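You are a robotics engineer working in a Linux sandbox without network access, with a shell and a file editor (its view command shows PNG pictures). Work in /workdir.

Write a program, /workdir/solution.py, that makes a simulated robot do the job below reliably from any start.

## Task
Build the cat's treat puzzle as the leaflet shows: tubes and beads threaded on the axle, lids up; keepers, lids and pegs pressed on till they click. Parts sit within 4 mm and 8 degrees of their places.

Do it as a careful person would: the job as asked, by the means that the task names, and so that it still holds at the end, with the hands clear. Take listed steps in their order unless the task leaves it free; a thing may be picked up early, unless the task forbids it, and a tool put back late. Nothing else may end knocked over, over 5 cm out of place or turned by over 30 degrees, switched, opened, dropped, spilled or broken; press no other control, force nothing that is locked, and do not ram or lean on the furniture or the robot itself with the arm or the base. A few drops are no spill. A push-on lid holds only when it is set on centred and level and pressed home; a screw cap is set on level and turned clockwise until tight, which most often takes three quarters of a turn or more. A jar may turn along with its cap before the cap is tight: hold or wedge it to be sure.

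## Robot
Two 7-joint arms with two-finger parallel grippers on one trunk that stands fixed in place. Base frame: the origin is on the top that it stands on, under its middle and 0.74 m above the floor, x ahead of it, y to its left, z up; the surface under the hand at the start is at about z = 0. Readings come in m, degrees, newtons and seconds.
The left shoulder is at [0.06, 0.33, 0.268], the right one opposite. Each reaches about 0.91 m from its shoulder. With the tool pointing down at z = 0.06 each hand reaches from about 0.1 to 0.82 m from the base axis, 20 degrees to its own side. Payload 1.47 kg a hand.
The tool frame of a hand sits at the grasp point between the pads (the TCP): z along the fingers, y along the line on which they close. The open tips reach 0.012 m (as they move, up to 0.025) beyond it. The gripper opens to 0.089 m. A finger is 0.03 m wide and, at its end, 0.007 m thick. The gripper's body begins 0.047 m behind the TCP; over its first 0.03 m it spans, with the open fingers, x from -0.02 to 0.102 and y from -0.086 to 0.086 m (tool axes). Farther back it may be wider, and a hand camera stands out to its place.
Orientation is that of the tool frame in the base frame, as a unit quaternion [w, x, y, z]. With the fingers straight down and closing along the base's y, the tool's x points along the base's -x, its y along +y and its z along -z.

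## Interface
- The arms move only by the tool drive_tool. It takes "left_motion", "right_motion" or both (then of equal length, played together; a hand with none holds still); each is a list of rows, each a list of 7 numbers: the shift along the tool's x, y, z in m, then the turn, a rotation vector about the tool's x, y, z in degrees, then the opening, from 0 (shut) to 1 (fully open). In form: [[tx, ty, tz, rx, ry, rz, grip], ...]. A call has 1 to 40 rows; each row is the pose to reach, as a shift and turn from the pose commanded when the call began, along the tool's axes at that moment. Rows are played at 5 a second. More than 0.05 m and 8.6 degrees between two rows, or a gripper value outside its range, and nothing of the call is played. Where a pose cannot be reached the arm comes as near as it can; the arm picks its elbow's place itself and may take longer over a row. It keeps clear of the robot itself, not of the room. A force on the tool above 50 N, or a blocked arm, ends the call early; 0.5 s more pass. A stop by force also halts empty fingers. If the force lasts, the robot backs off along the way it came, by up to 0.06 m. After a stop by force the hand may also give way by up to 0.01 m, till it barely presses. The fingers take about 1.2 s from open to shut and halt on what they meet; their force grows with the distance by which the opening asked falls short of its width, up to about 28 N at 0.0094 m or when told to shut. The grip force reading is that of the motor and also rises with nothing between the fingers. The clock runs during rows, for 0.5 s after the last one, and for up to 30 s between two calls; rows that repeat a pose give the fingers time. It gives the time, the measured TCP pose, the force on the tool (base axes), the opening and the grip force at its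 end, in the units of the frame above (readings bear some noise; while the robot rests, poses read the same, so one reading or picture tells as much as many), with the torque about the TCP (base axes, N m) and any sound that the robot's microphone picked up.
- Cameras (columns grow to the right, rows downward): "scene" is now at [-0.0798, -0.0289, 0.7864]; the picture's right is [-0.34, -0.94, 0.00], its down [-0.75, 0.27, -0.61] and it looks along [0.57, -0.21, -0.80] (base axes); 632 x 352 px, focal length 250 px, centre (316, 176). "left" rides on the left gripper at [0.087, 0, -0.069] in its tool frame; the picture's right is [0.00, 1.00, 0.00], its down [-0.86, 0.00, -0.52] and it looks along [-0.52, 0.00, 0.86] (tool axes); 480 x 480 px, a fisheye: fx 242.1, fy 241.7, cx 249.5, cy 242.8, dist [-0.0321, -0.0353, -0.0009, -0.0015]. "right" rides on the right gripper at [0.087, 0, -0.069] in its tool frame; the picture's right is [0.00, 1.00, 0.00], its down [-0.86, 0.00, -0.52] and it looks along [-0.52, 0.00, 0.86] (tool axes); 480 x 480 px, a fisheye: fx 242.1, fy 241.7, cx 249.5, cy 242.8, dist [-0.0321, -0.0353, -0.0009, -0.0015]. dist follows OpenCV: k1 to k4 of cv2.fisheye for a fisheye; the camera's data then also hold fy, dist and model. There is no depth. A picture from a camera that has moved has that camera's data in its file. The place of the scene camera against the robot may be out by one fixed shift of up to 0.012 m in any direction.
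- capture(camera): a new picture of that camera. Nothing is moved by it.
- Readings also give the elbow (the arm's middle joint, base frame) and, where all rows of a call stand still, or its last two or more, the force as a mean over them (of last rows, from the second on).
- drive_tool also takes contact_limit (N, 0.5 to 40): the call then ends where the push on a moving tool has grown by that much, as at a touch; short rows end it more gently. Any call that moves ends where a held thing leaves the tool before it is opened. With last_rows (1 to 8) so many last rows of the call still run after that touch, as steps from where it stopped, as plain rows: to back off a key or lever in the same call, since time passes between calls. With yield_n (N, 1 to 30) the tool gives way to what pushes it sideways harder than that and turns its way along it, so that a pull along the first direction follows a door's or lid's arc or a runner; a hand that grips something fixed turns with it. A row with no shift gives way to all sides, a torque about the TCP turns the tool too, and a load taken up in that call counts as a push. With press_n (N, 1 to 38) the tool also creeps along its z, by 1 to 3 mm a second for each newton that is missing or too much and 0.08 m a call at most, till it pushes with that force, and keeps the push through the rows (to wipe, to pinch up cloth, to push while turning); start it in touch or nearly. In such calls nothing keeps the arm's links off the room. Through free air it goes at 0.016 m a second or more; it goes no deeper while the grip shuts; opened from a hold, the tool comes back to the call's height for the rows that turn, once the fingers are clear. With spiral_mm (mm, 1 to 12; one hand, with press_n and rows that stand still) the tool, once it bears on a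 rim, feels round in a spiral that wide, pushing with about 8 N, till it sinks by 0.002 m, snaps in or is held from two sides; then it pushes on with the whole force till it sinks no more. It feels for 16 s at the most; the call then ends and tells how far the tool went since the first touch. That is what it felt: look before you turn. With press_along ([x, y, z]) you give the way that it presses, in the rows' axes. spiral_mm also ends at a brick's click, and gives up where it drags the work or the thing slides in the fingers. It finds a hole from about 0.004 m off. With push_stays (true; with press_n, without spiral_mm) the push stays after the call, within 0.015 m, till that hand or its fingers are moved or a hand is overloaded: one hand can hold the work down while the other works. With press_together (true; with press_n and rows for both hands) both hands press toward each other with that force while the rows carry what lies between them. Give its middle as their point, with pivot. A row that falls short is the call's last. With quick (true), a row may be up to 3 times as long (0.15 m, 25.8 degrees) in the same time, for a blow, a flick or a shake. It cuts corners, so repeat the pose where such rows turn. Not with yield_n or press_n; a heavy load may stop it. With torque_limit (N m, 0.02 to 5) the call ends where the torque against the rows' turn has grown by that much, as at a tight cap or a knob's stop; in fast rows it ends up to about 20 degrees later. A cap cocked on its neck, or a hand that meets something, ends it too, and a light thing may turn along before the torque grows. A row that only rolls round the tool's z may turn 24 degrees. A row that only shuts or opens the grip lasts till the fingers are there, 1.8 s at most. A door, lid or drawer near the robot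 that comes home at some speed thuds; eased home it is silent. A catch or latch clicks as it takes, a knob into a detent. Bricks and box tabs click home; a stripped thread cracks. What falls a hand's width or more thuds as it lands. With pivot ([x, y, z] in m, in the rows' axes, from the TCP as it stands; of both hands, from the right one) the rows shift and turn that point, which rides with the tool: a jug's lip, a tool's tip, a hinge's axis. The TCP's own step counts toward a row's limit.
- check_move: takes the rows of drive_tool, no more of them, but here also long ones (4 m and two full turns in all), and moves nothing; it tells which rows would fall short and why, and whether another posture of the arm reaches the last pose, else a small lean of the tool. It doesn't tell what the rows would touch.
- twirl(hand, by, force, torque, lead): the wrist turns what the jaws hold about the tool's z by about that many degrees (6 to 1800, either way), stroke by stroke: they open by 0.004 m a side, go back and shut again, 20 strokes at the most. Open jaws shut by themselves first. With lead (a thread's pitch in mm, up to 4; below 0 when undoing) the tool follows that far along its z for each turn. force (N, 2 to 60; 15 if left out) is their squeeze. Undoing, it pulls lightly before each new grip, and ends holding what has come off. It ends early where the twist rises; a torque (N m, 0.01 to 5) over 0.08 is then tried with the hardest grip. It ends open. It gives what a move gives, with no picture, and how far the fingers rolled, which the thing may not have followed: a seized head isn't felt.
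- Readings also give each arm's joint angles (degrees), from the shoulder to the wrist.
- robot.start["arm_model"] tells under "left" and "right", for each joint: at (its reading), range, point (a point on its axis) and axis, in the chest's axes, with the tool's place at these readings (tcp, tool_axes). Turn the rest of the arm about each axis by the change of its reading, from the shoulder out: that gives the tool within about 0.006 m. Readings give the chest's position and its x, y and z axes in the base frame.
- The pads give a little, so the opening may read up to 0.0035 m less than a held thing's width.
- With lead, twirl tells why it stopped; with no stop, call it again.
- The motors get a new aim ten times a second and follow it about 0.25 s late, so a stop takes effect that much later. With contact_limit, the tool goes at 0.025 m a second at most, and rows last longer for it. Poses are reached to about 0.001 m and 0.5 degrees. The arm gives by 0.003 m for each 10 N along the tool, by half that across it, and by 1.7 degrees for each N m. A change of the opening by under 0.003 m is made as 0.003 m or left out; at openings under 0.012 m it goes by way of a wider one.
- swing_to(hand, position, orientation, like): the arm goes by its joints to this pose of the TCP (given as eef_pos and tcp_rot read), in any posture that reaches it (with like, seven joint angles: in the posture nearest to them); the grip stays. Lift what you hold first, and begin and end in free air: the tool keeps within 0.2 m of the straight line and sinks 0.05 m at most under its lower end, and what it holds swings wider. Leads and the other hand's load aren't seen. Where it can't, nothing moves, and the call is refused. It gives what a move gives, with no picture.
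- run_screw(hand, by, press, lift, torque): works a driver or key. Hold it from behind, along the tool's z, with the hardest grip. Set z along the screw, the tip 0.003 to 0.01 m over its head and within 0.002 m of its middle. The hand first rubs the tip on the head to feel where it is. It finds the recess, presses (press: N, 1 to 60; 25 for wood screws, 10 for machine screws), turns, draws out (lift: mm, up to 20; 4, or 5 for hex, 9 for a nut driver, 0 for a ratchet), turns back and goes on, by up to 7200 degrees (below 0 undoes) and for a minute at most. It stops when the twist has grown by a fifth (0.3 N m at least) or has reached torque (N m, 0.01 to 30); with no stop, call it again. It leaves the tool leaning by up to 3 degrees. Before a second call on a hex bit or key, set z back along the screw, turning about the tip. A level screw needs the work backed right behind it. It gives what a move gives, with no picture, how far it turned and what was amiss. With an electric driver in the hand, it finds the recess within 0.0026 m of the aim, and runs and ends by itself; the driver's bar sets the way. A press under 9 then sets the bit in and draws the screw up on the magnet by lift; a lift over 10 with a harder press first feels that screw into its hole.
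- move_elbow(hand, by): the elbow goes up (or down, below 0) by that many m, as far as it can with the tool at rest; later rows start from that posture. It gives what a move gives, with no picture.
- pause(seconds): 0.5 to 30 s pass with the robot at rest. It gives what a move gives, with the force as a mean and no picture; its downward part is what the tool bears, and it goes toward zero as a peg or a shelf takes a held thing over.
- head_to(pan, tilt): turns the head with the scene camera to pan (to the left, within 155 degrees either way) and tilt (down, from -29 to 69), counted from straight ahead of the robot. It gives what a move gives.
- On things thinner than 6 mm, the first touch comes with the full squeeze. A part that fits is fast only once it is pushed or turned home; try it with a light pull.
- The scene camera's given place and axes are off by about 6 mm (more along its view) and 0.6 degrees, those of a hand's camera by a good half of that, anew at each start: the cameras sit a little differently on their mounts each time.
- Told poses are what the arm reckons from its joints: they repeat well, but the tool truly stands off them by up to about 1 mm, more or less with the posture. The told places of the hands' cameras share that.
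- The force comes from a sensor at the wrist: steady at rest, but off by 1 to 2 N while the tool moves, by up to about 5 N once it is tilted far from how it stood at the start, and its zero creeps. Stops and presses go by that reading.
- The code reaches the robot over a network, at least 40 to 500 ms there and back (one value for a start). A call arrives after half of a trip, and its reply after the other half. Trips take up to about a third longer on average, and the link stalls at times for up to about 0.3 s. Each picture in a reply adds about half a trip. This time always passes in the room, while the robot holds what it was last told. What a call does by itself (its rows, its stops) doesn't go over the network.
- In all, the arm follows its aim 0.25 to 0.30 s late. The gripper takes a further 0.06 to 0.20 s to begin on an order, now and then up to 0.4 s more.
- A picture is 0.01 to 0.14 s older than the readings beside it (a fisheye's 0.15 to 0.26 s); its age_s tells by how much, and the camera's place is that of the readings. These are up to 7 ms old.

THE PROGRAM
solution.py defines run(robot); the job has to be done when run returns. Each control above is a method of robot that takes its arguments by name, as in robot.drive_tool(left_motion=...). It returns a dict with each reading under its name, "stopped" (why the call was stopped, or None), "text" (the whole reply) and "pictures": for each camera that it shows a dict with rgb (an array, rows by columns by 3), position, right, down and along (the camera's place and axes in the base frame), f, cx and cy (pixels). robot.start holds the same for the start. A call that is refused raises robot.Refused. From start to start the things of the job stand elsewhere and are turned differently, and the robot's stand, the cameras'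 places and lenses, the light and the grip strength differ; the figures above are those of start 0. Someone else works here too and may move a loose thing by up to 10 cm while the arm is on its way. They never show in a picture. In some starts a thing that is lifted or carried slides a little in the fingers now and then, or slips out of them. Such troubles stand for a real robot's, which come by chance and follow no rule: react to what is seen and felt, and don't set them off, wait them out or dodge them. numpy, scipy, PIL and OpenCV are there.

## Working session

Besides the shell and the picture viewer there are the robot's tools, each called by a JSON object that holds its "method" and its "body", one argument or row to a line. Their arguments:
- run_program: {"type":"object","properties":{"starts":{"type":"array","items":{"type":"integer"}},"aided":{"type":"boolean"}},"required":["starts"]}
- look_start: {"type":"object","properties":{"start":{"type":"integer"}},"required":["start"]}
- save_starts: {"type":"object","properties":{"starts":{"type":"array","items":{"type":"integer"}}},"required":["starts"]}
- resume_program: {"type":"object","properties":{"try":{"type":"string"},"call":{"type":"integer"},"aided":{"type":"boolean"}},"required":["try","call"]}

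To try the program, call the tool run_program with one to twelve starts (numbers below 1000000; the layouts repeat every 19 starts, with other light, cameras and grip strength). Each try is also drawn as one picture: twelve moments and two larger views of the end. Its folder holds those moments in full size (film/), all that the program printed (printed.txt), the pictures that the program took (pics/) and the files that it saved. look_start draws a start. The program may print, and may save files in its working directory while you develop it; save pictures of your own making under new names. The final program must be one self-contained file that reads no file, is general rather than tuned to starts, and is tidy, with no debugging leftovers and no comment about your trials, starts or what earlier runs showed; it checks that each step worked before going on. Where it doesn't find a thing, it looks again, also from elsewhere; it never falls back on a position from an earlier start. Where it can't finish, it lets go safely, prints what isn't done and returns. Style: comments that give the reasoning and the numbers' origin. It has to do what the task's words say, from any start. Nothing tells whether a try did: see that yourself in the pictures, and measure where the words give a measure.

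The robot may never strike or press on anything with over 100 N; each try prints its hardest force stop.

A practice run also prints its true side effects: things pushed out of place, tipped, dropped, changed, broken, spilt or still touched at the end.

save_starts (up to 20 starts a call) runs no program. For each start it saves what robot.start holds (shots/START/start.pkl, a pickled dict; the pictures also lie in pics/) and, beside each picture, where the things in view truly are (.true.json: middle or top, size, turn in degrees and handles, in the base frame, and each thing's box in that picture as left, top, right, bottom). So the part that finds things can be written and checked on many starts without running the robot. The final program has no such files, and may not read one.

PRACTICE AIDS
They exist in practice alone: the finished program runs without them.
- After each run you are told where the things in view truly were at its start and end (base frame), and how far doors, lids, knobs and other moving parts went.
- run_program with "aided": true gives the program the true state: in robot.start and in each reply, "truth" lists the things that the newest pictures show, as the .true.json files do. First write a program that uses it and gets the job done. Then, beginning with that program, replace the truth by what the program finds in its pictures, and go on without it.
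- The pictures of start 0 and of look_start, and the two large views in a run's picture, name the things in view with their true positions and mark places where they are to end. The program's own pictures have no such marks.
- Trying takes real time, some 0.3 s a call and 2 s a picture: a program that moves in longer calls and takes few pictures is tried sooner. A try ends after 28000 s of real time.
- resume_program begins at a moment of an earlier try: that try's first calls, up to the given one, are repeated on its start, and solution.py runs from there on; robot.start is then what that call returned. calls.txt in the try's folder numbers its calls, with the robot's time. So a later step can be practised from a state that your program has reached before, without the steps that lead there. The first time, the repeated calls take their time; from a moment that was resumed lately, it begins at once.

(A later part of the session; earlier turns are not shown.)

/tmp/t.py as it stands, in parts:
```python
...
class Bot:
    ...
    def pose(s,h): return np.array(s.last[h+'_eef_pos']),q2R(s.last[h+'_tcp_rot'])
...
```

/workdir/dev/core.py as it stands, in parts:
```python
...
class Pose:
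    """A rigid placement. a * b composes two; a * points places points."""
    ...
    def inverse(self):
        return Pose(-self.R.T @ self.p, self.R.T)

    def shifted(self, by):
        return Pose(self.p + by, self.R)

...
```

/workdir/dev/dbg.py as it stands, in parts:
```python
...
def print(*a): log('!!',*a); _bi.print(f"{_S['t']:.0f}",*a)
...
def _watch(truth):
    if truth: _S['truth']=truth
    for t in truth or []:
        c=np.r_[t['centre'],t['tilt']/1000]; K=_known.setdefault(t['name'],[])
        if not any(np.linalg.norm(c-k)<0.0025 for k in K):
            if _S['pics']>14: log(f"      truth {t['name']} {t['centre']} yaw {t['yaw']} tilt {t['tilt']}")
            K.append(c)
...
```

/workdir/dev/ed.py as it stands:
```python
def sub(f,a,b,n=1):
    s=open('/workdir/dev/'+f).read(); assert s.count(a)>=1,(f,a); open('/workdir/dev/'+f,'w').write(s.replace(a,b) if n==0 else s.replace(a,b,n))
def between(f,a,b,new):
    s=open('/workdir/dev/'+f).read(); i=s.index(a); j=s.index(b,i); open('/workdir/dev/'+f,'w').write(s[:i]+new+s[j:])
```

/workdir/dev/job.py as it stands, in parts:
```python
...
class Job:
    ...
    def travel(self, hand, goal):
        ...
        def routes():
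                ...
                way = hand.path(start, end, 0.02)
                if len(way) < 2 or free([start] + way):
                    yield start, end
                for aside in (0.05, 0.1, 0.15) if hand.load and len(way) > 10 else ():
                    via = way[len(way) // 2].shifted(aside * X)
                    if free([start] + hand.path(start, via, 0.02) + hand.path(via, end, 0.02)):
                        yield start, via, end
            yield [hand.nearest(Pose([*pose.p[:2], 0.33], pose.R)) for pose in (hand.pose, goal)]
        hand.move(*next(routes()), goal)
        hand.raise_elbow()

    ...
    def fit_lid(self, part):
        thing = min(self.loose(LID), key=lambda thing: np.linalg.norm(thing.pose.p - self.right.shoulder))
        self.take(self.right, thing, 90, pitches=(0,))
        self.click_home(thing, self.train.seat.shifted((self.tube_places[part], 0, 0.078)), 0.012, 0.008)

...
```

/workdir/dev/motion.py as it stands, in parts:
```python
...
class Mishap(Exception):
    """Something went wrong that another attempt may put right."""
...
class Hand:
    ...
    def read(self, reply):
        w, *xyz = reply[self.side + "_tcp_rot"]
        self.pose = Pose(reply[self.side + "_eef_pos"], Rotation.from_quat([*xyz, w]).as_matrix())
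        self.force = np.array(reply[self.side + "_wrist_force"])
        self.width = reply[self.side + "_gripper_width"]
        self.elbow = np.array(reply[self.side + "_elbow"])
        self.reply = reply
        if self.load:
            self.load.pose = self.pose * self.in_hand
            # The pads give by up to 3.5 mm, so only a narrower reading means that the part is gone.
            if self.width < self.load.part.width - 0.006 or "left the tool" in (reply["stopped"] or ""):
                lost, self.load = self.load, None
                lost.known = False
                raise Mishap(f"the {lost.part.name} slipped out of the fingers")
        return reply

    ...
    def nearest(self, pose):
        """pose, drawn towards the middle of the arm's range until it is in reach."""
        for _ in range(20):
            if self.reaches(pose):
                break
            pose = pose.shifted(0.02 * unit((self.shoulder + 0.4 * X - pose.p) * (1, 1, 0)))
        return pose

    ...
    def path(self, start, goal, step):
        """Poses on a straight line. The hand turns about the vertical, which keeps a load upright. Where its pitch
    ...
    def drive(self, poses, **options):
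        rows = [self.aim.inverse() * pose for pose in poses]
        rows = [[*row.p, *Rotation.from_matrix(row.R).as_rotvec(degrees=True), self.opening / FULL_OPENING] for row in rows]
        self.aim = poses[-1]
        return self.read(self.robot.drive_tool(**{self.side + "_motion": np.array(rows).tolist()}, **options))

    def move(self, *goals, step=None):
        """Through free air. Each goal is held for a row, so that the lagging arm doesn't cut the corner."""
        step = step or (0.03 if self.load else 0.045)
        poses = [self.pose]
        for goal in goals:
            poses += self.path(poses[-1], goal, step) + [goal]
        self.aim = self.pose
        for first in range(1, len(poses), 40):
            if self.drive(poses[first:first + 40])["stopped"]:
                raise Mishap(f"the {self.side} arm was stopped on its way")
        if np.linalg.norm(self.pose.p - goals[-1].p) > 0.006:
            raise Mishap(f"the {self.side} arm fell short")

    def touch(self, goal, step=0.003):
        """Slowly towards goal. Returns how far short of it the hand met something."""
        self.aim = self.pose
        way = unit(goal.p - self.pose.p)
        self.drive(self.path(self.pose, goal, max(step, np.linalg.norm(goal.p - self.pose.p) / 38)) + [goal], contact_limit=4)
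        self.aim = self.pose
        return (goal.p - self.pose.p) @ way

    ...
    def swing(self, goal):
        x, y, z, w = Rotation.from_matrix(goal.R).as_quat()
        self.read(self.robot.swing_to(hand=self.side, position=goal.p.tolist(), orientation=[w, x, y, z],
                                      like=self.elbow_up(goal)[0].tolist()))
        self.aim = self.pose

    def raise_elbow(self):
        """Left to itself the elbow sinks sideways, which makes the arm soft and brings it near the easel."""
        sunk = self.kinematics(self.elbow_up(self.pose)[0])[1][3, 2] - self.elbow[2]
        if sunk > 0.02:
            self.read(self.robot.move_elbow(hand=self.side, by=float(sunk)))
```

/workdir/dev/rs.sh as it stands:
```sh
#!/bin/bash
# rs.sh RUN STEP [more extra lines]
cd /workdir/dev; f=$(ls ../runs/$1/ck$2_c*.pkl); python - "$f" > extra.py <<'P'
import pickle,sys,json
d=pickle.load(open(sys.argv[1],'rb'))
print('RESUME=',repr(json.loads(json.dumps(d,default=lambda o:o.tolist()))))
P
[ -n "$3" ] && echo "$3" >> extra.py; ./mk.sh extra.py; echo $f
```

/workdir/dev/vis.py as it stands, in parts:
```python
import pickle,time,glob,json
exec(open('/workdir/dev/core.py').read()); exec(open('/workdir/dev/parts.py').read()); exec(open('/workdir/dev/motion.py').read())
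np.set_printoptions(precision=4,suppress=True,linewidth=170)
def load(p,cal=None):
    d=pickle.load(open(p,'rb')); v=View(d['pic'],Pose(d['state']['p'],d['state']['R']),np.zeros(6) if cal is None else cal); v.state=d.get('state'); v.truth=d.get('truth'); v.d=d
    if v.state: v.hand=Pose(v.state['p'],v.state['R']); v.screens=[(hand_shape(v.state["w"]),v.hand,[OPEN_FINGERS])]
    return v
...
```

View /workdir/runs/015_start9/film.png

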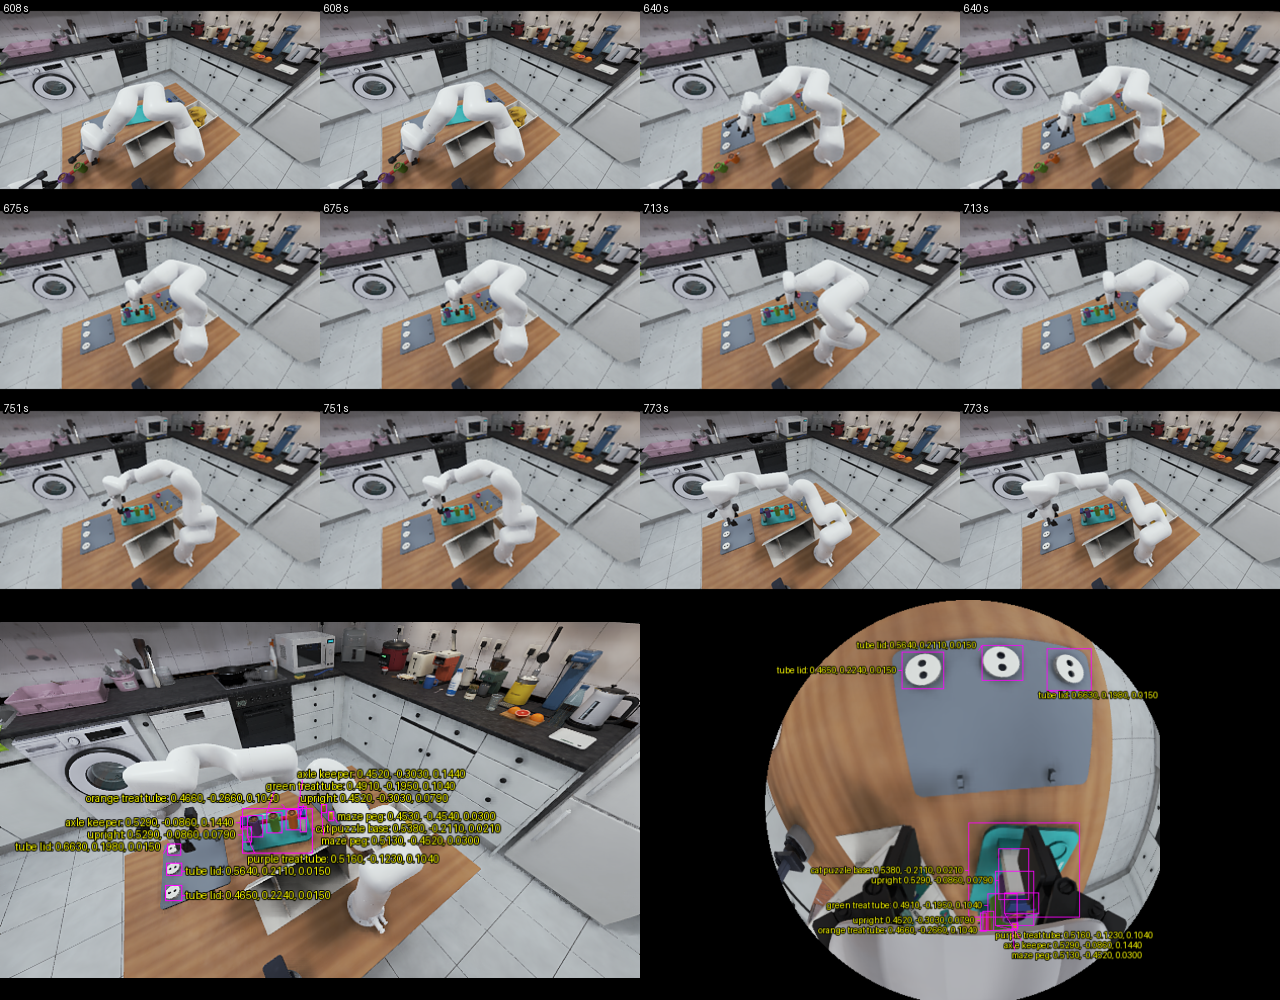

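```bash
cd /workdir/dev; python - <<'E'
import pickle
d=pickle.load(open('/workdir/shots/0/start.pkl','rb')); print(d['arm_model']['right']['range'])
E
cat > x.py <<'E'
from ed import *
sub('motion.py','''        self.reply = reply
''','''        # Passing over the shoulder can leave its first and third joints half a turn round, near the first one's stop.
        self.twisted = abs(reply[self.side + "_joint angles"][2]) > 80
        self.reply = reply
''')
between('motion.py','    def move(','    def touch','''    def head_for(self, *goals, step=None):
        """Through free air; returns whether the hand got there. Each goal is held for a row, so that no corner is cut."""
        step = step or (0.03 if self.load else 0.045)
        poses = [self.pose]
        for goal in goals:
            poses += self.path(poses[-1], goal, step) + [goal]
        self.aim = self.pose
        for first in range(1, len(poses), 40):
            if self.drive(poses[first:first + 40])["stopped"]:
                raise Mishap(f"the {self.side} arm was stopped on its way")
        miss = self.pose.inverse() * goals[-1]
        return np.linalg.norm(miss.p) < 0.006 and Rotation.from_matrix(miss.R).magnitude() < 0.05

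    def move(self, *goals, step=None):
        if not self.head_for(*goals, step=step):
            raise Mishap(f"the {self.side} arm fell short")

''')
sub('motion.py','''    def raise_elbow''','''    def straighten(self):
        """Back to the posture with the elbow high. The hand strays on the way, so this is done well above everything."""
        x, y, z = self.pose.p
        high = self.nearest(Pose((max(x, 0.48), y, 0.33), self.pose.R))
        self.head_for(self.pose.shifted(max(0.3 - z, 0) * Z), high)
        self.swing(high)

    def raise_elbow''')
sub('job.py','''        hand.move(*next(routes()), goal)
''','''        if hand.twisted and not hand.load:
            hand.straighten()
        if not hand.head_for(*next(routes())) or hand.twisted and not hand.load:
            hand.straighten()
            hand.move(*next(routes()))
        if np.linalg.norm(hand.pose.p - goal.p) > 0.002:
            hand.move(goal)
''')
E
python x.py; ./rs.sh 015_start9 22; sed -n '400,405p' ../runs/015_start9/calls.txt
```

```text
[[-175.0, 175.0], [-116.0, 118.0], [-175.0, 175.0], [-3.0, 181.0], [-175.0, 175.0], [-95.0, 178.0], [-175.0, 175.0]]
1453 ../solution.py
../runs/015_start9/ck22_c82.pkl
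400 760.5 s drive_tool
401 762.4 s drive_tool
402 764.1 s drive_tool
403 765.6 s drive_tool
404 768.0 s drive_tool
405 769.4 s drive_tool
```

{"method": "resume_program", "body": {
  "try": "015_start9",
  "call": 403,
  "aided": true
}}

```text
start 9: the program ran to its end; ended at 967 s after 100 calls; force stops 0; side effects: none; picture: runs/016_start9/film.png
truly, at the start (base frame, m): cat puzzle base middle [0.538, -0.211, 0.021], turned 70.0 degrees; upright middle [0.449, -0.631, 0.072], turned 92.0 degrees; upright middle [0.529, -0.629, 0.072], turned -88.0 degrees; axle middle [0.541, 0.043, 0.023], turned -8.0 degrees; orange treat tube middle [0.552, 0.122, 0.052], turned 82.0 degrees; green treat tube middle [0.453, 0.135, 0.052], turned 82.0 degrees; purple treat tube middle [0.651, 0.109, 0.052], turned 82.0 degrees; spacer bead middle [0.639, -0.635, 0.018], turned 92.0 degrees; spacer bead middle [0.637, -0.575, 0.018], turned 92.0 degrees; paw cup middle [0.634, -0.485, 0.025], turned 92.0 degrees; axle keeper middle [0.446, -0.561, 0.016], turned 92.0 degrees; axle keeper middle [0.526, -0.559, 0.016], turned 92.0 degrees; tube lid middle [0.663, 0.198, 0.015], turned 82.0 degrees; tube lid middle [0.564, 0.211, 0.015], turned 82.0 degrees; tube lid middle [0.465, 0.224, 0.015], turned 82.0 degrees; maze peg middle [0.435, -0.506, 0.03], turned 92.0 degrees
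truly, at the end (base frame, m): cat puzzle base middle [0.538, -0.211, 0.021], turned 70.0 degrees; upright middle [0.452, -0.303, 0.079], turned 70.0 degrees; upright middle [0.529, -0.086, 0.079], turned -109.0 degrees; orange treat tube middle [0.466, -0.265, 0.104], turned 71.0 degrees; green treat tube middle [0.491, -0.194, 0.104], turned 71.0 degrees; purple treat tube middle [0.516, -0.122, 0.104], turned 71.0 degrees; paw cup middle [0.634, -0.485, 0.025], turned 92.0 degrees; axle keeper middle [0.529, -0.086, 0.144], turned 71.0 degrees; axle keeper middle [0.453, -0.303, 0.144], turned 70.0 degrees; tube lid middle [0.516, -0.122, 0.148], turned 70.0 degrees; tube lid middle [0.491, -0.194, 0.148], turned 70.0 degrees; tube lid middle [0.466, -0.265, 0.148], turned 72.0 degrees; maze peg middle [0.435, -0.506, 0.03], turned 92.0 degrees; maze peg middle [0.453, -0.454, 0.03], turned 92.0 degrees; maze peg middle [0.495, -0.504, 0.03], turned 92.0 degrees; maze peg middle [0.513, -0.452, 0.03], turned 92.0 degrees
967 tt
    return _attempt(j,step,*a)
  File "solution.py", line 1308, in attempt
    return step(*args)
  File "solution.py", line 1126, in fit_peg
    self.take(self.right, thing, 0)
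    ~~~~~~~~~^^^^^^^^^^^^^^^^^^^^^^
  File "solution.py", line 964, in take
    plan = self.approach(hand, thing, towards, pitches, leeway)
  File "solution.py", line 934, in approach
    view = self.look(hand, pose.shifted((top + 0.03 - (pose * fingertips(part.width))[:, 2].min()) * Z))
  File "solution.py", line 811, in look
    view = hand.picture()
  File "solution.py", line 1387, in _picture
    log(f"  pic {_S['pics']} {h.side[0]} {label}"); _watch(r.get('truth'))
                                                    ~~~~~~^^^^^^^^^^^^^^^^
  File "solution.py", line 1370, in _watch
    c=np.r_[t['centre'],t['tilt']/1000]; K=_known.setdefault(t['name'],[])
                        ~^^^^^^^^
KeyError: 'tilt'

967 end 100 calls 309 pics
```

```bash
cd /workdir/runs; sed -n '1,$p' 016_start9/log.txt | cut -c1-170 | head -220
```

```text
     0 c0 STEP 22 fit_lid orange tube
   771 c2    swing_to right None [ 28.  10.  -1.  88.  -1.  82. -43.]
   778 c6   pic 301 r approach<take<fit_lid
   778 c6       truth cat puzzle base [0.538, -0.211, 0.021] yaw 70.0 tilt 0
   778 c6       truth axle [0.49, -0.196, 0.125] yaw -109.0 tilt 0
   778 c6       truth orange treat tube [0.466, -0.266, 0.104] yaw 71.0 tilt 0
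   778 c6       truth green treat tube [0.491, -0.195, 0.104] yaw 71.0 tilt 0
   778 c6       truth purple treat tube [0.516, -0.123, 0.104] yaw 71.0 tilt 0
   778 c6       truth spacer bead [0.478, -0.23, 0.124] yaw -19.0 tilt 90
   778 c6       truth spacer bead [0.503, -0.159, 0.124] yaw -19.0 tilt 90
   778 c6       truth axle keeper [0.452, -0.303, 0.144] yaw 70.0 tilt 0
   778 c6       truth tube lid [0.663, 0.198, 0.015] yaw 82.0 tilt 0
   778 c6       truth tube lid [0.564, 0.211, 0.015] yaw 82.0 tilt 0
   778 c6       truth tube lid [0.465, 0.224, 0.015] yaw 82.0 tilt 0
   778 c6       truth cat puzzle board [0.554, 0.137, 0.012] yaw 82.0 tilt 0
   778 c6     fit check lid d [-0.4 -0.2  0. ] [ 0.  0. -1.] m 0.87 vs truth [-0.6  0.4 -0.5 -0.9]
   781 c8     touch close_on<take<fit_lid short -1.0 [464.3 224.4  31.7] F [ 0.  -0.7 -0.3]
   784 c9     grip 0.000 w 0.0453 F [ 0.1 -0.8 -0.4] J [ 49  57   8  63  -8  60 -24]
   792 c13   pic 302 r carry_over<click_home<fit_lid
   792 c13       truth upright [0.529, -0.086, 0.079] yaw -109.0 tilt 0
   792 c13       truth paw cup [0.634, -0.485, 0.025] yaw 92.0 tilt 0
   792 c13       truth tube lid [0.466, -0.265, 0.186] yaw 72.0 tilt 0
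   792 c13       truth maze peg [0.435, -0.506, 0.03] yaw 92.0 tilt 0
   792 c13       truth cat puzzle leaflet [0.252, -0.22, 0.133] yaw 89.0 tilt 0
   792 c13       truth cat puzzle board [0.546, -0.548, 0.009] yaw 92.0 tilt 0
   792 c13     load lid slid [0. 0. 0.] refit [ 0.   0.1 -0. ] m 0.66 vs truth [-0.1  0.5  0.7 -1.4]
   792 c13     fit check_base base d [-0.2  0.1  0. ] [0. 0. 0.] m 0.99 vs truth [-0.6  0.6 -0.5  0.5]
   797 c15    STOP stopped in row 14 (right hand): the force on the tool changed by as mu None drive<touch<lower<click_home<fit_lid
   797 c15     touch lower<click_home<fit_l short 10.4 [ 465.7 -264.8  166.5] F [-0.2 -0.8  0.1]
   798 c16      steer [ 465.7 -264.8  166.3] lag [ 0.  0. -2.] F [ 0.  -0.5  3.2] M [0.8 0.5 0. ]
   800 c17      steer [ 466.2 -264.6  166.2] lag [-1.2 -0.3 -4.1] F [-0.5 -0.8  6.2] M [ 0.9 -0.3  0.1]
   801 c18      steer [ 465.6 -264.7  166.1] lag [-1.7 -0.4 -6.2] F [-0.4 -0.8  9. ] M [ 1.1 -0.6  0. ]
   803 c19      steer [ 465.9 -264.6  166. ] lag [-2.8 -0.7 -8.3] F [ 0.2 -1.3 11.7] M [ 1.  -0.2  0.1]
   804 c20      steer [ 466.2 -264.9  165.9] lag [ -3.9  -0.7 -10.4] F [-0.6 -0.7 16.5] M [1.2 0.2 0.1]
   805 c21      steer [ 465.7 -265.1  165.8] lag [ -4.5  -0.6 -12.5] F [ 0.  -0.5 18.1] M [ 0.9 -0.3  0.1]
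   807 c22      steer [ 465.8 -264.5  165.6] lag [ -5.3  -1.1 -14.5] F [-0.3 -1.2 22.5] M [ 1.4 -0.4  0. ]
   808 c23    HEARD  snap drive<steer<press<click_home<fit_lid
   808 c23      steer [ 465.9 -265.   164.8] lag [ -6.3  -0.9 -15.9] F [ 0.4 -0.5 24. ] M [0.8 0.2 0. ]
   810 c24      steer [ 465.8 -265.   165.3] lag [ 0.1  0.  -0.5] F [ 0.1 -0.7  2.1] M [1.1 0.1 0. ]
   812 c25     grip 0.060 w 0.0605 F [ 0.1 -1.  -0.6] J [ 16  -7  -7 135   0  51 -62]
   813 c26 STEP 23 fit_lid green tube
   824 c31   pic 303 l approach<take<bring<take<fit_lid
   824 c31       truth tube lid [0.466, -0.265, 0.148] yaw 72.0 tilt 0
   824 c31     fit check lid d [-0.2 -0.   0. ] [0.  0.  0.8] m 0.95 vs truth [-0.2 -0.1 -0.5  0.2]
   828 c33     touch close_on<take<bring<ta short 0.3 [563.9 210.8  33. ] F [-0.3 -0.1  0.7]
   830 c34     grip 0.000 w 0.0453 F [-0.1 -0.2  0.7] J [ -7  28  21 117 -16  38 107]
   837 c36    STOP stopped in row 16 (left hand): the force on the tool changed by as muc None drive<touch<set_down<bring<take<fit_lid
   837 c36     touch set_down<bring<take<fi short 3.7 [324.4 215.5  24.8] F [-0.3 -0.3  1.2]
   839 c37     grip 0.064 w 0.0644 F [ 0.  -0.1  0.6] J [ -6  -8  33 166  10  21 116]
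   853 c43   pic 304 r approach<take<fit_lid
   853 c43       truth tube lid [0.325, 0.215, 0.007] yaw 100.0 tilt 0
   853 c43     fit check lid d [-0.2 -0.9  0. ] [0.  0.  0.2] m 0.88 vs truth [-0.7  0.2 -0.5  0.2]
   857 c45     touch close_on<take<fit_lid short -0.3 [324.8 214.7  24.4] F [ 0.1 -0.5 -0.4]
   859 c46     grip 0.000 w 0.0453 F [ 0.2 -0.5 -0.2] J [ 46  43  22  93 -20  47 -24]
   868 c50   pic 305 r carry_over<click_home<fit_lid
   868 c50       truth axle keeper [0.529, -0.086, 0.144] yaw 70.0 tilt 0
   868 c50       truth tube lid [0.49, -0.194, 0.187] yaw 70.0 tilt 0
   868 c50       truth maze peg [0.453, -0.454, 0.03] yaw 92.0 tilt 0
   868 c50     load lid slid [0. 0. 0.] refit [-0.2 -0.4 -0.1] m 0.54 vs truth [0.  0.3 0.  0.7]
   868 c50     fit check_base base d [-0.1 -0.2  0. ] [ 0.  0. -0.] m 0.99 vs truth [-0.7  0.3 -0.5  0.5]
   873 c52    STOP stopped in row 14 (right hand): the force on the tool changed by as mu None drive<touch<lower<click_home<fit_lid
   873 c52     touch lower<click_home<fit_l short 10.3 [ 490.3 -194.   167. ] F [ 0.3 -0.6  0.5]
   874 c53      steer [ 490.7 -193.9  166.9] lag [-0.4 -0.1 -2.1] F [-0.1 -0.6  3. ] M [0.9 0.6 0. ]
   876 c54      steer [ 490.8 -193.8  166.7] lag [-1.5 -0.5 -4.1] F [ 0.  -0.6  5.9] M [0.9 0.5 0. ]
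   877 c55      steer [ 490.5 -193.7  166.6] lag [-2.3 -0.9 -6.2] F [ 0.1 -0.3  8.6] M [ 0.5 -0.1  0. ]
   878 c56      steer [ 490.3 -194.1  166.5] lag [-3.  -0.9 -8.3] F [ 0.3 -0.2 11.4] M [0.8 0.4 0. ]
   880 c57      steer [ 490.5 -193.5  166.3] lag [ -3.9  -1.6 -10.3] F [ 0.2 -0.5 15.7] M [0.4 0.5 0. ]
   881 c58    HEARD  snap drive<steer<press<click_home<fit_lid
   881 c58      steer [ 490.3 -194.2  165.3] lag [ -4.6  -1.5 -11.5] F [-0.2 -0.3 16.9] M [0.8 0.  0. ]
   883 c59      steer [ 490.3 -194.3  165.7] lag [ 0.   0.1 -0.4] F [-0.2 -0.6  2.1] M [ 1.4 -0.2 -0.1]
   885 c60     grip 0.060 w 0.0605 F [ 0.4 -0.7 -0.7] J [ 10   1   8 127   0  52 -53]
   886 c61 STEP 24 fit_lid purple tube
   897 c66   pic 306 l approach<take<bring<take<fit_lid
   897 c66       truth tube lid [0.491, -0.194, 0.148] yaw 70.0 tilt 0
   897 c66     fit check lid d [-0.   0.1  0. ] [0.  0.  0.7] m 0.95 vs truth [-0.1 -0.4 -0.5  0.3]
   901 c68     touch close_on<take<bring<ta short -0.7 [663.5 197.5  32. ] F [-0.1  0.   0.5]
   902 c69     grip 0.000 w 0.0453 F [0.  0.  0.6] J [ 21  42 -10  90   9  48  90]
   910 c71    STOP stopped in row 16 (left hand): the force on the tool changed by as muc None drive<touch<set_down<bring<take<fit_lid
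   910 c71     touch set_down<bring<take<fi short 3.7 [325.  216.6  24. ] F [ 0.1 -0.2  0.8]
   912 c72     grip 0.064 w 0.0644 F [ 0.1 -0.1  0.8] J [ 32  -6 -10 166  -4  20 126]
   920 c75    move_elbow left 0.05528390142120565 [ 12. -18. -35. 120. -10.  75. -19.]
   928 c79   pic 307 r approach<take<fit_lid
   928 c79     fit check lid d [-0.1  0.2  0. ] [0.  0.  0.8] m 0.90 vs truth [-0.1 -0.4 -0.5  0.8]
   932 c81     touch close_on<take<fit_lid short -0.1 [325.2 216.3  24.6] F [ 0.1 -0.7 -0.1]
   934 c82     grip 0.000 w 0.0453 F [-0.4 -0.7 -0.2] J [ 42  45  27  93 -25  49 -22]
   941 c85   pic 308 r carry_over<click_home<fit_lid
   941 c85       truth tube lid [0.516, -0.122, 0.188] yaw 70.0 tilt 0
   941 c85       truth maze peg [0.495, -0.504, 0.03] yaw 92.0 tilt 0
   941 c85     load lid slid [0. 0. 0.] refit [-0.1 -0.2  0.2] m 0.56 vs truth [-0.4  0.4 -0.3  0.3]
   941 c85     fit check_base base d [-0.  -0.1  0. ] [0.  0.  0.1] m 0.98 vs truth [-0.7  0.3 -0.5  0.5]
   947 c87    STOP stopped in row 14 (right hand): the force on the tool changed by as mu None drive<touch<lower<click_home<fit_lid
   947 c87     touch lower<click_home<fit_l short 10.0 [ 516.1 -122.7  166.9] F [ 0.  -0.3  0.4]
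   948 c88      steer [ 516.6 -122.5  166.8] lag [-0.5 -0.2 -2.1] F [-0.1 -0.3  2.9] M [ 0.2  0.6 -0.1]
   949 c89      steer [ 516.  -122.9  166.6] lag [-0.9 -0.2 -4.1] F [ 0.3 -0.1  5.9] M [0.2 0.5 0. ]
   951 c90      steer [ 516.2 -123.   166.5] lag [-1.7 -0.3 -6.2] F [-0.1  0.   8.6] M [-0.2  0.4  0. ]
   952 c91      steer [ 516.3 -122.6  166.4] lag [-2.6 -0.8 -8.3] F [-0.1 -0.6 11.4] M [0.2 0.3 0. ]
   954 c92      steer [ 515.7 -122.8  166.1] lag [ -2.8  -1.  -10.2] F [ 0.6 -0.3 13.8] M [ 0.4 -0.2 -0.1]
   955 c93    HEARD  snap drive<steer<press<click_home<fit_lid
   955 c93      steer [ 515.9 -122.4  165.2] lag [ -3.4  -1.7 -11.5] F [-0.2 -1.  16.8] M [-0.5  0.8  0. ]
   957 c94      steer [ 515.8 -122.6  165.5] lag [ 0.1  0.2 -0.3] F [-0.2 -0.2  2. ] M [0.6 0.  0. ]
   958 c95     grip 0.060 w 0.0605 F [ 0.2 -0.3 -0.7] J [  8  10  17 116  -4  54 -44]
   960 c96 STEP 25 fit_peg 
   967 c100   pic 309 r approach<take<fit_peg
   967 c100       truth upright [0.452, -0.303, 0.079] yaw 70.0 tilt 0
   967 c100       truth tube lid [0.516, -0.122, 0.148] yaw 70.0 tilt 1
   967 c100       truth maze peg [0.513, -0.452, 0.03] yaw 92.0 tilt 0
   967 c100 !! tt
    return _attempt(j,step,*a)
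  File "solution.py", line 1308, in attempt
    return step(*args)
  File "solution.py", line 1126, in fit_peg
    self.take(self.right, thing, 0)
    ~~~~~~~~~^^^^^^^^^^^^^^^^^^^^^^
  File "solution.py", line 964, in take
    plan = self.approach(hand, thing, towards, pitches, leeway)
  File "solution.py", line 934, in approach
    view = self.look(hand, pose.shifted((top + 0.03 - (pose * fingertips(part.width))[:, 2].min()) * Z))
  File "solution.py", line 811, in look
    view = hand.picture()
  File "solution.py", line 1387, in _picture
    log(f"  pic {_S['pics']} {h.side[0]} {label}"); _watch(r.get('truth'))
                                                    ~~~~~~^^^^^^^^^^^^^^^^
  File "solution.py", line 1370, in _watch
    c=np.r_[t['centre'],t['tilt']/1000]; K=_known.setdefault(t['name'],[])
                        ~^^^^^^^^
KeyError: 'tilt'

   967 c100 !! end 100 calls 309 pics
```

```bash
cd /workdir/dev; cat > x.py <<'E'
from ed import *
sub('dbg.py',"t['tilt']/1000","t.get('tilt',0)/1000")
sub('dbg.py',"tilt {t['tilt']}","tilt {t.get('tilt')}")
sub('job.py',"0, 0.078)), 0.012, 0.008)","0, 0.0814)), 0.007, 0.004)")
E
python x.py; ./rs.sh 016_start9 25; sed -n '497,500p' ../runs/016_start9/calls.txt
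```

```text
1453 ../solution.py
../runs/016_start9/ck25_c96.pkl
497 956.9 s drive_tool
498 958.5 s drive_tool
499 959.8 s drive_tool
500 963.6 s drive_tool
```

{"method": "resume_program", "body": {
  "try": "016_start9",
  "call": 499,
  "aided": true
}}

```text
start 9: the program ran to its end; ended at 1152 s after 111 calls; force stops 0; side effects: none; picture: runs/017_start9/film.png
truly, at the start (base frame, m): cat puzzle base middle [0.538, -0.211, 0.021], turned 70.0 degrees; upright middle [0.449, -0.631, 0.072], turned 92.0 degrees; upright middle [0.529, -0.629, 0.072], turned -88.0 degrees; axle middle [0.541, 0.043, 0.023], turned -8.0 degrees; orange treat tube middle [0.552, 0.122, 0.052], turned 82.0 degrees; green treat tube middle [0.453, 0.135, 0.052], turned 82.0 degrees; purple treat tube middle [0.651, 0.109, 0.052], turned 82.0 degrees; spacer bead middle [0.639, -0.635, 0.018], turned 92.0 degrees; spacer bead middle [0.637, -0.575, 0.018], turned 92.0 degrees; paw cup middle [0.634, -0.485, 0.025], turned 92.0 degrees; axle keeper middle [0.446, -0.561, 0.016], turned 92.0 degrees; axle keeper middle [0.526, -0.559, 0.016], turned 92.0 degrees; tube lid middle [0.663, 0.198, 0.015], turned 82.0 degrees; tube lid middle [0.564, 0.211, 0.015], turned 82.0 degrees; tube lid middle [0.465, 0.224, 0.015], turned 82.0 degrees; maze peg middle [0.435, -0.506, 0.03], turned 92.0 degrees
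truly, at the end (base frame, m): cat puzzle base middle [0.537, -0.211, 0.021], turned 70.0 degrees; upright middle [0.452, -0.303, 0.079], turned 70.0 degrees; upright middle [0.529, -0.086, 0.079], turned -110.0 degrees; orange treat tube middle [0.466, -0.265, 0.104], turned 70.0 degrees; green treat tube middle [0.491, -0.194, 0.104], turned 70.0 degrees; purple treat tube middle [0.516, -0.122, 0.104], turned 70.0 degrees; spacer bead middle [0.478, -0.229, 0.124], turned -20.0 degrees; spacer bead middle [0.503, -0.158, 0.124], turned -20.0 degrees; paw cup middle [0.619, -0.134, 0.032], turned 72.0 degrees; axle keeper middle [0.529, -0.086, 0.144], turned 70.0 degrees; axle keeper middle [0.452, -0.303, 0.144], turned 70.0 degrees; tube lid middle [0.516, -0.122, 0.148], turned 70.0 degrees; tube lid middle [0.491, -0.194, 0.148], turned 70.0 degrees; tube lid middle [0.466, -0.265, 0.148], turned 72.0 degrees; maze peg middle [0.547, -0.291, 0.037], turned 72.0 degrees; maze peg middle [0.593, -0.257, 0.037], turned 72.0 degrees
1151 end 111 calls 311 pics
```

```bash
cd /workdir/runs; sed -n '1,$p' 017_start9/log.txt | cut -c1-170 | head -220
```

```text
     0 c0 STEP 25 fit_peg 
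   967 c4   pic 301 r approach<take<fit_peg
   967 c4       truth cat puzzle base [0.538, -0.211, 0.021] yaw 70.0 tilt 0
   967 c4       truth upright [0.452, -0.303, 0.079] yaw 70.0 tilt 0
   967 c4       truth upright [0.529, -0.086, 0.079] yaw -109.0 tilt 0
   967 c4       truth orange treat tube [0.466, -0.265, 0.104] yaw 71.0 tilt 0
   967 c4       truth green treat tube [0.491, -0.194, 0.104] yaw 71.0 tilt 0
   967 c4       truth purple treat tube [0.516, -0.122, 0.104] yaw 71.0 tilt 1
   967 c4       truth paw cup [0.634, -0.485, 0.025] yaw 92.0 tilt 0
   967 c4       truth axle keeper [0.453, -0.303, 0.144] yaw 70.0 tilt 0
   967 c4       truth tube lid [0.516, -0.122, 0.148] yaw 70.0 tilt 1
   967 c4       truth tube lid [0.491, -0.194, 0.148] yaw 70.0 tilt 0
   967 c4       truth tube lid [0.466, -0.265, 0.148] yaw 72.0 tilt 0
   967 c4       truth maze peg [0.435, -0.506, 0.03] yaw 92.0 tilt 0
   967 c4       truth maze peg [0.453, -0.454, 0.03] yaw 92.0 tilt 0
   967 c4       truth maze peg [0.495, -0.504, 0.03] yaw 92.0 tilt 0
   967 c4       truth maze peg [0.513, -0.452, 0.03] yaw 92.0 tilt 0
   967 c4       truth cat puzzle board [0.546, -0.548, 0.009] yaw 92.0 tilt 0
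   967 c4     fit check peg d [1.1 0.1 0. ] [0. 0. 0.] m 0.99 vs truth [0.3 0.3 0.  0. ]
   972 c6     touch close_on<take<fit_peg short 0.0 [ 494.6 -504.1   34.5] F [ 0.  -0.6 -0.4]
   973 c7     grip 0.000 w 0.0207 F [ 0.3 -0.3 -0.5] J [-16  19  -6 128   3  33 -24]
   979 c11   pic 302 r carry_over<click_home<fit_peg
   979 c11       truth spacer bead [0.503, -0.158, 0.124] yaw -19.0 tilt 90
   979 c11       truth axle keeper [0.529, -0.086, 0.144] yaw 71.0 tilt 0
   979 c11       truth maze peg [0.561, -0.347, 0.077] yaw 72.0 tilt 0
   979 c11     load peg slid [0. 0. 0.] refit [-0.9  0.3 -0.7] m 0.87 vs truth [0.3 0.1 0.2 0. ]
   979 c11     fit check_base base d [-0.2  0.1  0. ] [0. 0. 0.] m 0.81 vs truth [-0.9  0.4 -0.5  0.6]
   984 c13    STOP stopped in row 12 (right hand): the force on the tool changed by as mu None drive<touch<lower<click_home<fit_peg
   984 c13     touch lower<click_home<fit_p short 13.0 [ 561.3 -346.6   48.6] F [ 0.3 -0.6  0. ]
   985 c14      steer [ 561.2 -346.5   48.6] lag [ 0.1 -0.1 -2.2] F [ 0.4 -1.2  3.2] M [0.3 0.2 0. ]
   986 c15      steer [ 561.4 -346.6   48.6] lag [-0.8 -0.1 -4.4] F [-1.6 -1.6  7.1] M [ 0.6  0.9 -0.1]
   988 c16      steer [ 561.4 -347.    46.9] lag [-1.9  0.2 -4.9] F [ 2.  -1.6  6.1] M [ 0.8 -0.3 -0.1]
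   989 c17      steer [ 561.7 -347.    46.3] lag [-2.8  0.3 -6.5] F [ 0.4 -1.2  8.8] M [ 0.1  0.  -0.1]
   990 c18      steer [ 561.5 -346.9   45.7] lag [-3.6  0.4 -8.1] F [ 1.8 -1.1 10.5] M [ 0.6 -0.6  0. ]
   992 c19      steer [ 561.5 -347.    44.1] lag [-4.3  0.7 -8.7] F [ 3.  -1.8 10.4] M [ 0.6 -0.8 -0.1]
   993 c20    HEARD  snap drive<steer<press<click_home<fit_peg
   993 c20      steer [ 561.4 -347.2   42.2] lag [-4.8  1.  -9. ] F [ 4.2 -2.7 10. ] M [ 0.8 -0.8  0. ]
   995 c21      steer [ 561.  -347.4   42.1] lag [0.4 0.2 0.1] F [ 2.9 -1.4 -1.6] M [ 0.3 -0.4  0. ]
   996 c22     grip 0.035 w 0.0347 F [ 0.  -0.5 -0.9] J [ -1  22  -1 122   2  36  16]
   998 c23 STEP 26 fit_peg 
  1004 c27   pic 303 r approach<take<fit_peg
  1004 c27       truth maze peg [0.561, -0.347, 0.038] yaw 73.0 tilt 1
  1004 c27     fit check peg d [0.8 0.2 0. ] [0. 0. 0.] m 0.99 vs truth [0.2 0.5 0.  0. ]
  1008 c29     touch close_on<take<fit_peg short 0.0 [ 435.4 -505.5   34.5] F [-0.1  0.1 -0.3]
  1010 c30     grip 0.000 w 0.0207 F [ 0.2 -0.3 -0.2] J [-13  11 -12 140   5  29 -29]
  1017 c34   pic 304 r carry_over<click_home<fit_peg
  1017 c34       truth maze peg [0.547, -0.29, 0.077] yaw 72.0 tilt 0
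  1017 c34     load peg slid [0. 0. 0.] refit [-0.9  0.3 -0.6] m 0.74 vs truth [ 0.2 -0.2 -0.2  0. ]
  1017 c34     fit check_base base d [ 0.  -0.2  0. ] [ 0.   0.  -0.2] m 0.83 vs truth [-0.8  0.2 -0.5  0.4]
  1022 c36    STOP stopped in row 12 (right hand): the force on the tool changed by as mu None drive<touch<lower<click_home<fit_peg
  1022 c36     touch lower<click_home<fit_p short 12.3 [ 547.6 -290.9   48. ] F [ 1.4 -0.4 -1.3]
  1024 c37      steer [ 547.6 -290.9   48. ] lag [ 0.   0.  -2.2] F [ 0.1 -1.6  2.9] M [ 0.7  0.  -0.1]
  1025 c38      steer [ 547.6 -290.9   47.7] lag [-0.9 -0.2 -4.1] F [-0.2 -0.9  5.3] M [ 1.3  0.6 -0.1]
  1026 c39      steer [ 547.8 -291.3   46.6] lag [-2.1  0.1 -5.2] F [ 1.8 -0.4  5.8] M [0.6 0.  0. ]
  1028 c40      steer [ 547.8 -291.3   46.1] lag [-2.9  0.3 -6.9] F [ 0.8 -1.   8.9] M [ 0.7 -0.3  0. ]
  1029 c41      steer [ 547.7 -291.4   45.6] lag [-3.8  0.5 -8.6] F [ 0.7 -1.7 11.7] M [ 0.4 -0.3 -0.1]
  1030 c42      steer [ 547.7 -291.5   43.3] lag [-4.7  0.6 -8.5] F [ 3.5 -2.6  9.9] M [ 0.6 -0.3  0. ]
  1032 c43    HEARD  snap drive<steer<press<click_home<fit_peg
  1032 c43      steer [ 547.9 -291.2   41.7] lag [-5.5  0.4 -9.1] F [ 5.4 -1.6 10. ] M [ 0.3 -1.1  0. ]
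  1034 c44      steer [ 547.9 -291.2   41.6] lag [0.  0.  0.1] F [ 2.8 -1.6 -1.3] M [ 0.7 -0.6  0.1]
  1035 c45     grip 0.035 w 0.0347 F [ 0.1 -0.2 -0.3] J [  7  20  -2 124   1  35  23]
  1037 c46 STEP 27 fit_peg 
  1042 c50   pic 305 r approach<take<fit_peg
  1042 c50       truth maze peg [0.547, -0.291, 0.037] yaw 72.0 tilt 1
  1042 c50     fit check peg d [ 1.1 -0.2  0. ] [0. 0. 0.] m 0.99 vs truth [0.9 0.9 0.  0. ]
  1047 c52     touch close_on<take<fit_peg short -0.1 [ 453.9 -453.2   34.4] F [ 0.2 -0.6 -0.5]
  1049 c53     grip 0.000 w 0.0207 F [ 0.4 -0.3 -0.6] J [ -4  11 -12 141   6  28 -22]
  1056 c57   pic 306 r carry_over<click_home<fit_peg
  1056 c57       truth maze peg [0.592, -0.257, 0.077] yaw 72.0 tilt 0
  1056 c57     load peg slid [0. 0. 0.] refit [-1.3  0.4 -1. ] m 0.78 vs truth [1.1 0.3 0.7 0. ]
  1056 c57     fit check_base base d [-0.2 -0.1  0. ] [0.  0.  0.1] m 0.97 vs truth [-0.1  0.1 -0.5  0.5]
  1061 c59    STOP stopped in row 12 (right hand): the force on the tool changed by as mu None drive<touch<lower<click_home<fit_peg
  1061 c59     touch lower<click_home<fit_p short 13.3 [ 594.1 -256.5   48.8] F [-0.1 -0.8  0.7]
  1063 c60      steer [ 593.6 -256.4   49. ] lag [ 0.5 -0.1 -2.4] F [ 1.  -0.4  3. ] M [ 1.  -0.1  0. ]
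  1064 c61      steer [ 593.8 -256.6   48.7] lag [-0.  -0.  -4.3] F [-0.4 -0.8  6.2] M [1.1 0.  0. ]
  1065 c62      steer [ 594.3 -256.5   47.9] lag [-1.1 -0.2 -5.7] F [-0.8 -1.6  8.3] M [1.  0.3 0. ]
  1067 c63      steer [ 594.4 -256.5   47.7] lag [-2.2 -0.4 -7.7] F [-0.6 -0.9  9.4] M [1.4 0.1 0.1]
  1068 c64      steer [ 594.2 -257.1   46.6] lag [-3.   0.1 -8.8] F [-0.6 -1.6 11.9] M [1. 0. 0.]
  1069 c65      steer [ 594.2 -257.1   46.2] lag [ -3.9   0.3 -10.6] F [ 0.  -1.1 14.4] M [ 0.9 -0.2  0. ]
  1071 c66      steer [ 594.1 -257.1   46. ] lag [ -4.6   0.5 -12.6] F [ 0.3 -1.8 16. ] M [ 1.  -0.2  0. ]
  1072 c67      steer [ 594.5 -257.2   45.4] lag [ -5.7   0.7 -14.2] F [ 0.5 -2.5 18.6] M [0.7 0.4 0.1]
  1074 c68    HEARD  snap drive<steer<press<click_home<fit_peg
  1074 c68      steer [ 594.1 -256.9   41.5] lag [ -6.3   0.5 -12.5] F [ 4.8 -1.6 14.1] M [ 0.6 -0.7  0. ]
  1076 c69      steer [ 594.1 -256.9   41.5] lag [0. 0. 0.] F [ 3.9  0.  -1.9] M [ 0.  -0.9  0. ]
  1077 c70     grip 0.035 w 0.0347 F [ 0.2 -0.5 -0.5] J [ 12  28  -5 112   4  40  24]
  1079 c71 STEP 28 fit_peg 
  1085 c75   pic 307 r approach<take<fit_peg
  1085 c75       truth spacer bead [0.478, -0.229, 0.124] yaw -20.0 tilt 90
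  1085 c75       truth maze peg [0.593, -0.257, 0.037] yaw 72.0 tilt 0
  1085 c75     fit check peg d [0.7 0.2 0. ] [0. 0. 0.] m 1.00 vs truth [0.7 0.7 0.  0. ]
  1090 c77     touch close_on<take<fit_peg short -0.3 [ 513.6 -450.7   34.2] F [ 0.3 -0.5 -0.5]
  1092 c78     grip 0.000 w 0.0207 F [-0.1 -0.9 -0.7] J [ -3  19 -11 129   7  32 -20]
  1098 c82   pic 308 r carry_over<click_home<fit_peg
  1098 c82       truth maze peg [0.578, -0.201, 0.078] yaw 72.0 tilt 0
  1098 c82       truth cat puzzle leaflet [0.252, -0.22, 0.133] yaw 89.0 tilt 0
  1098 c82     load peg slid [0. 0. 0.] refit [-1.   0.4 -0.4] m 0.72 vs truth [ 1.5  0.3 -0.5  0. ]
  1098 c82     fit check_base base d [0.5 0.3 0. ] [0. 0. 0.] m 0.93 vs truth [ 0.4  0.3 -0.5  0.5]
  1103 c84    STOP stopped in row 12 (right hand): the force on the tool changed by as mu None drive<touch<lower<click_home<fit_peg
  1103 c84     touch lower<click_home<fit_p short 13.0 [ 580.6 -200.2   48. ] F [ 0.6 -0.8 -0.3]
  1105 c85      steer [ 580.3 -200.1   48.1] lag [ 0.3 -0.1 -2.3] F [-0.7 -2.   3.2] M [ 0.8  0.2 -0.1]
  1106 c86      steer [ 580.2 -200.2   48.1] lag [-0.3 -0.4 -4.5] F [-1.3 -1.4  5.9] M [ 0.7  0.3 -0.2]
  1108 c87      steer [ 580.5 -200.6   47.7] lag [-1.4 -0.2 -6.3] F [-1.8 -2.   8.9] M [ 0.3  0.3 -0.1]
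  1109 c88      steer [ 580.4 -200.7   47.7] lag [-2.2 -0.2 -8.5] F [-1.  -1.7 11. ] M [-0.1  0.1 -0.1]
  1110 c89      steer [ 580.6 -201.2   44.8] lag [-3.3  0.3 -7.8] F [ 0.3 -2.1  9.3] M [ 0.6 -0.1  0. ]
  1112 c90    HEARD  snap drive<steer<press<click_home<fit_peg
  1112 c90      steer [ 580.6 -201.    41.8] lag [-4.   0.3 -7. ] F [ 2.  -1.9  8.6] M [ 0.5 -0.7  0. ]
  1113 c91      steer [ 580.6 -201.    41.7] lag [0.  0.  0.1] F [ 2.4 -1.1 -1.2] M [ 0.6 -0.6  0. ]
  1115 c92     grip 0.035 w 0.0347 F [ 0.  -0.7 -0.3] J [ 18  27  -4 114   2  39  32]
  1117 c93 STEP 29 fit_cup
  1123 c97   pic 309 r approach<take<fit_cup
  1123 c97     fit check cup d [ 0.4 -0.3  0. ] [0. 0. 0.] m 0.96 vs truth [0.6 0.1 0.3 0. ]
  1127 c99     touch close_on<take<fit_cup short -0.4 [ 634.7 -484.5   38.6] F [-0.2 -0.4 -0.3]
  1130 c100     grip 0.000 w 0.0552 F [-0.1 -0.3  0. ] J [ -8  38  -9  97   7  46 -20]
  1135 c103   pic 310 r carry_over<fit_cup
  1135 c103       truth axle [0.49, -0.195, 0.125] yaw -110.0 tilt 0
  1135 c103       truth paw cup [0.619, -0.134, 0.069] yaw 72.0 tilt 0
  1135 c103       truth maze peg [0.579, -0.201, 0.038] yaw 72.0 tilt 1
  1135 c103     load cup slid [0. 0. 0.] refit [0.3 0.1 0.4] m 0.76 vs truth [0.1 0.3 0.2 0. ]
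  1135 c103     fit check_base base d [-0.9  0.2  0. ] [ 0.   0.  -0.1] m 0.66 vs truth [-0.5  0.6 -0.5  0.4]
  1141 c105    STOP stopped in row 14 (right hand): the force on the tool changed by as mu None drive<touch<lower<fit_cup
  1141 c105     touch lower<fit_cup short 5.8 [ 620.2 -133.5   45.8] F [-0.4 -0.9  0. ]
  1142 c106     grip 0.070 w 0.0699 F [-0.3 -1.2 -0.7] J [25 36 -6 97  5 46 36]
  1145 c109   pic 311 r confirm<fit_cup
  1145 c109       truth paw cup [0.619, -0.134, 0.032] yaw 72.0 tilt 0
  1145 c109     fit check_base base d [ 0.7 -0.4  0. ] [ 0.  0. -0.] m 0.83 vs truth [ 0.2  0.1 -0.5  0.3]
  1145 c109     fit check cup d [-0.1  0.5  0. ] [0. 0. 0.] m 0.91 vs truth [0.7 0.3 0.3 0. ]
  1151 c111 !! end 111 calls 311 pics
```

View /workdir/runs/017_start9/film.png

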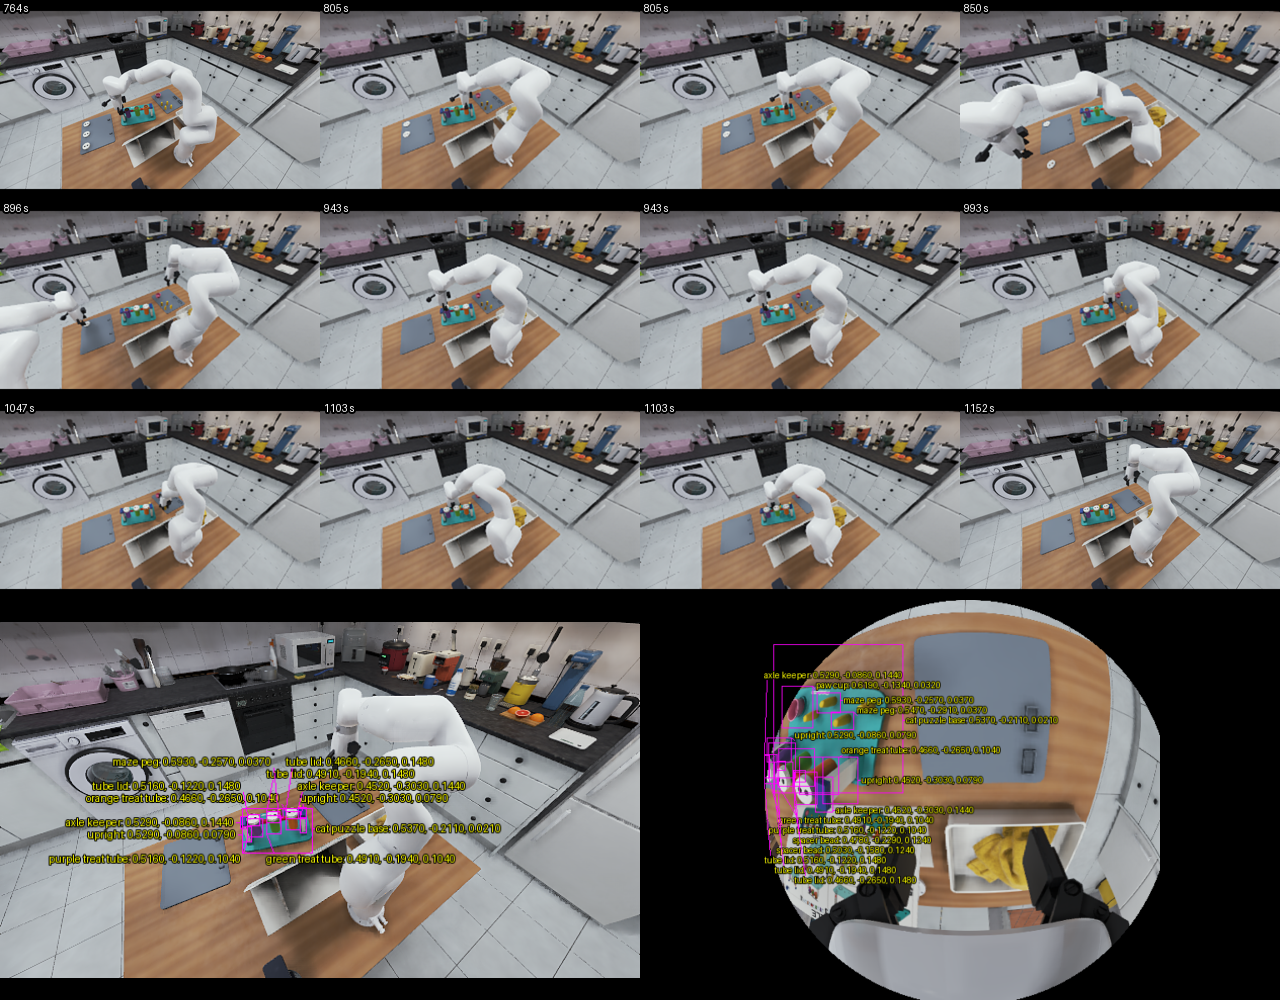

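```bash
cd /workdir; ls start0 start0/pics; ls v | head -50
```

```text
start0:
pics

start0/pics:
000_left.json
000_left.png
000_right.json
000_right.png
000_scene.json
000_scene.png
a.png
b.png
m.png
```

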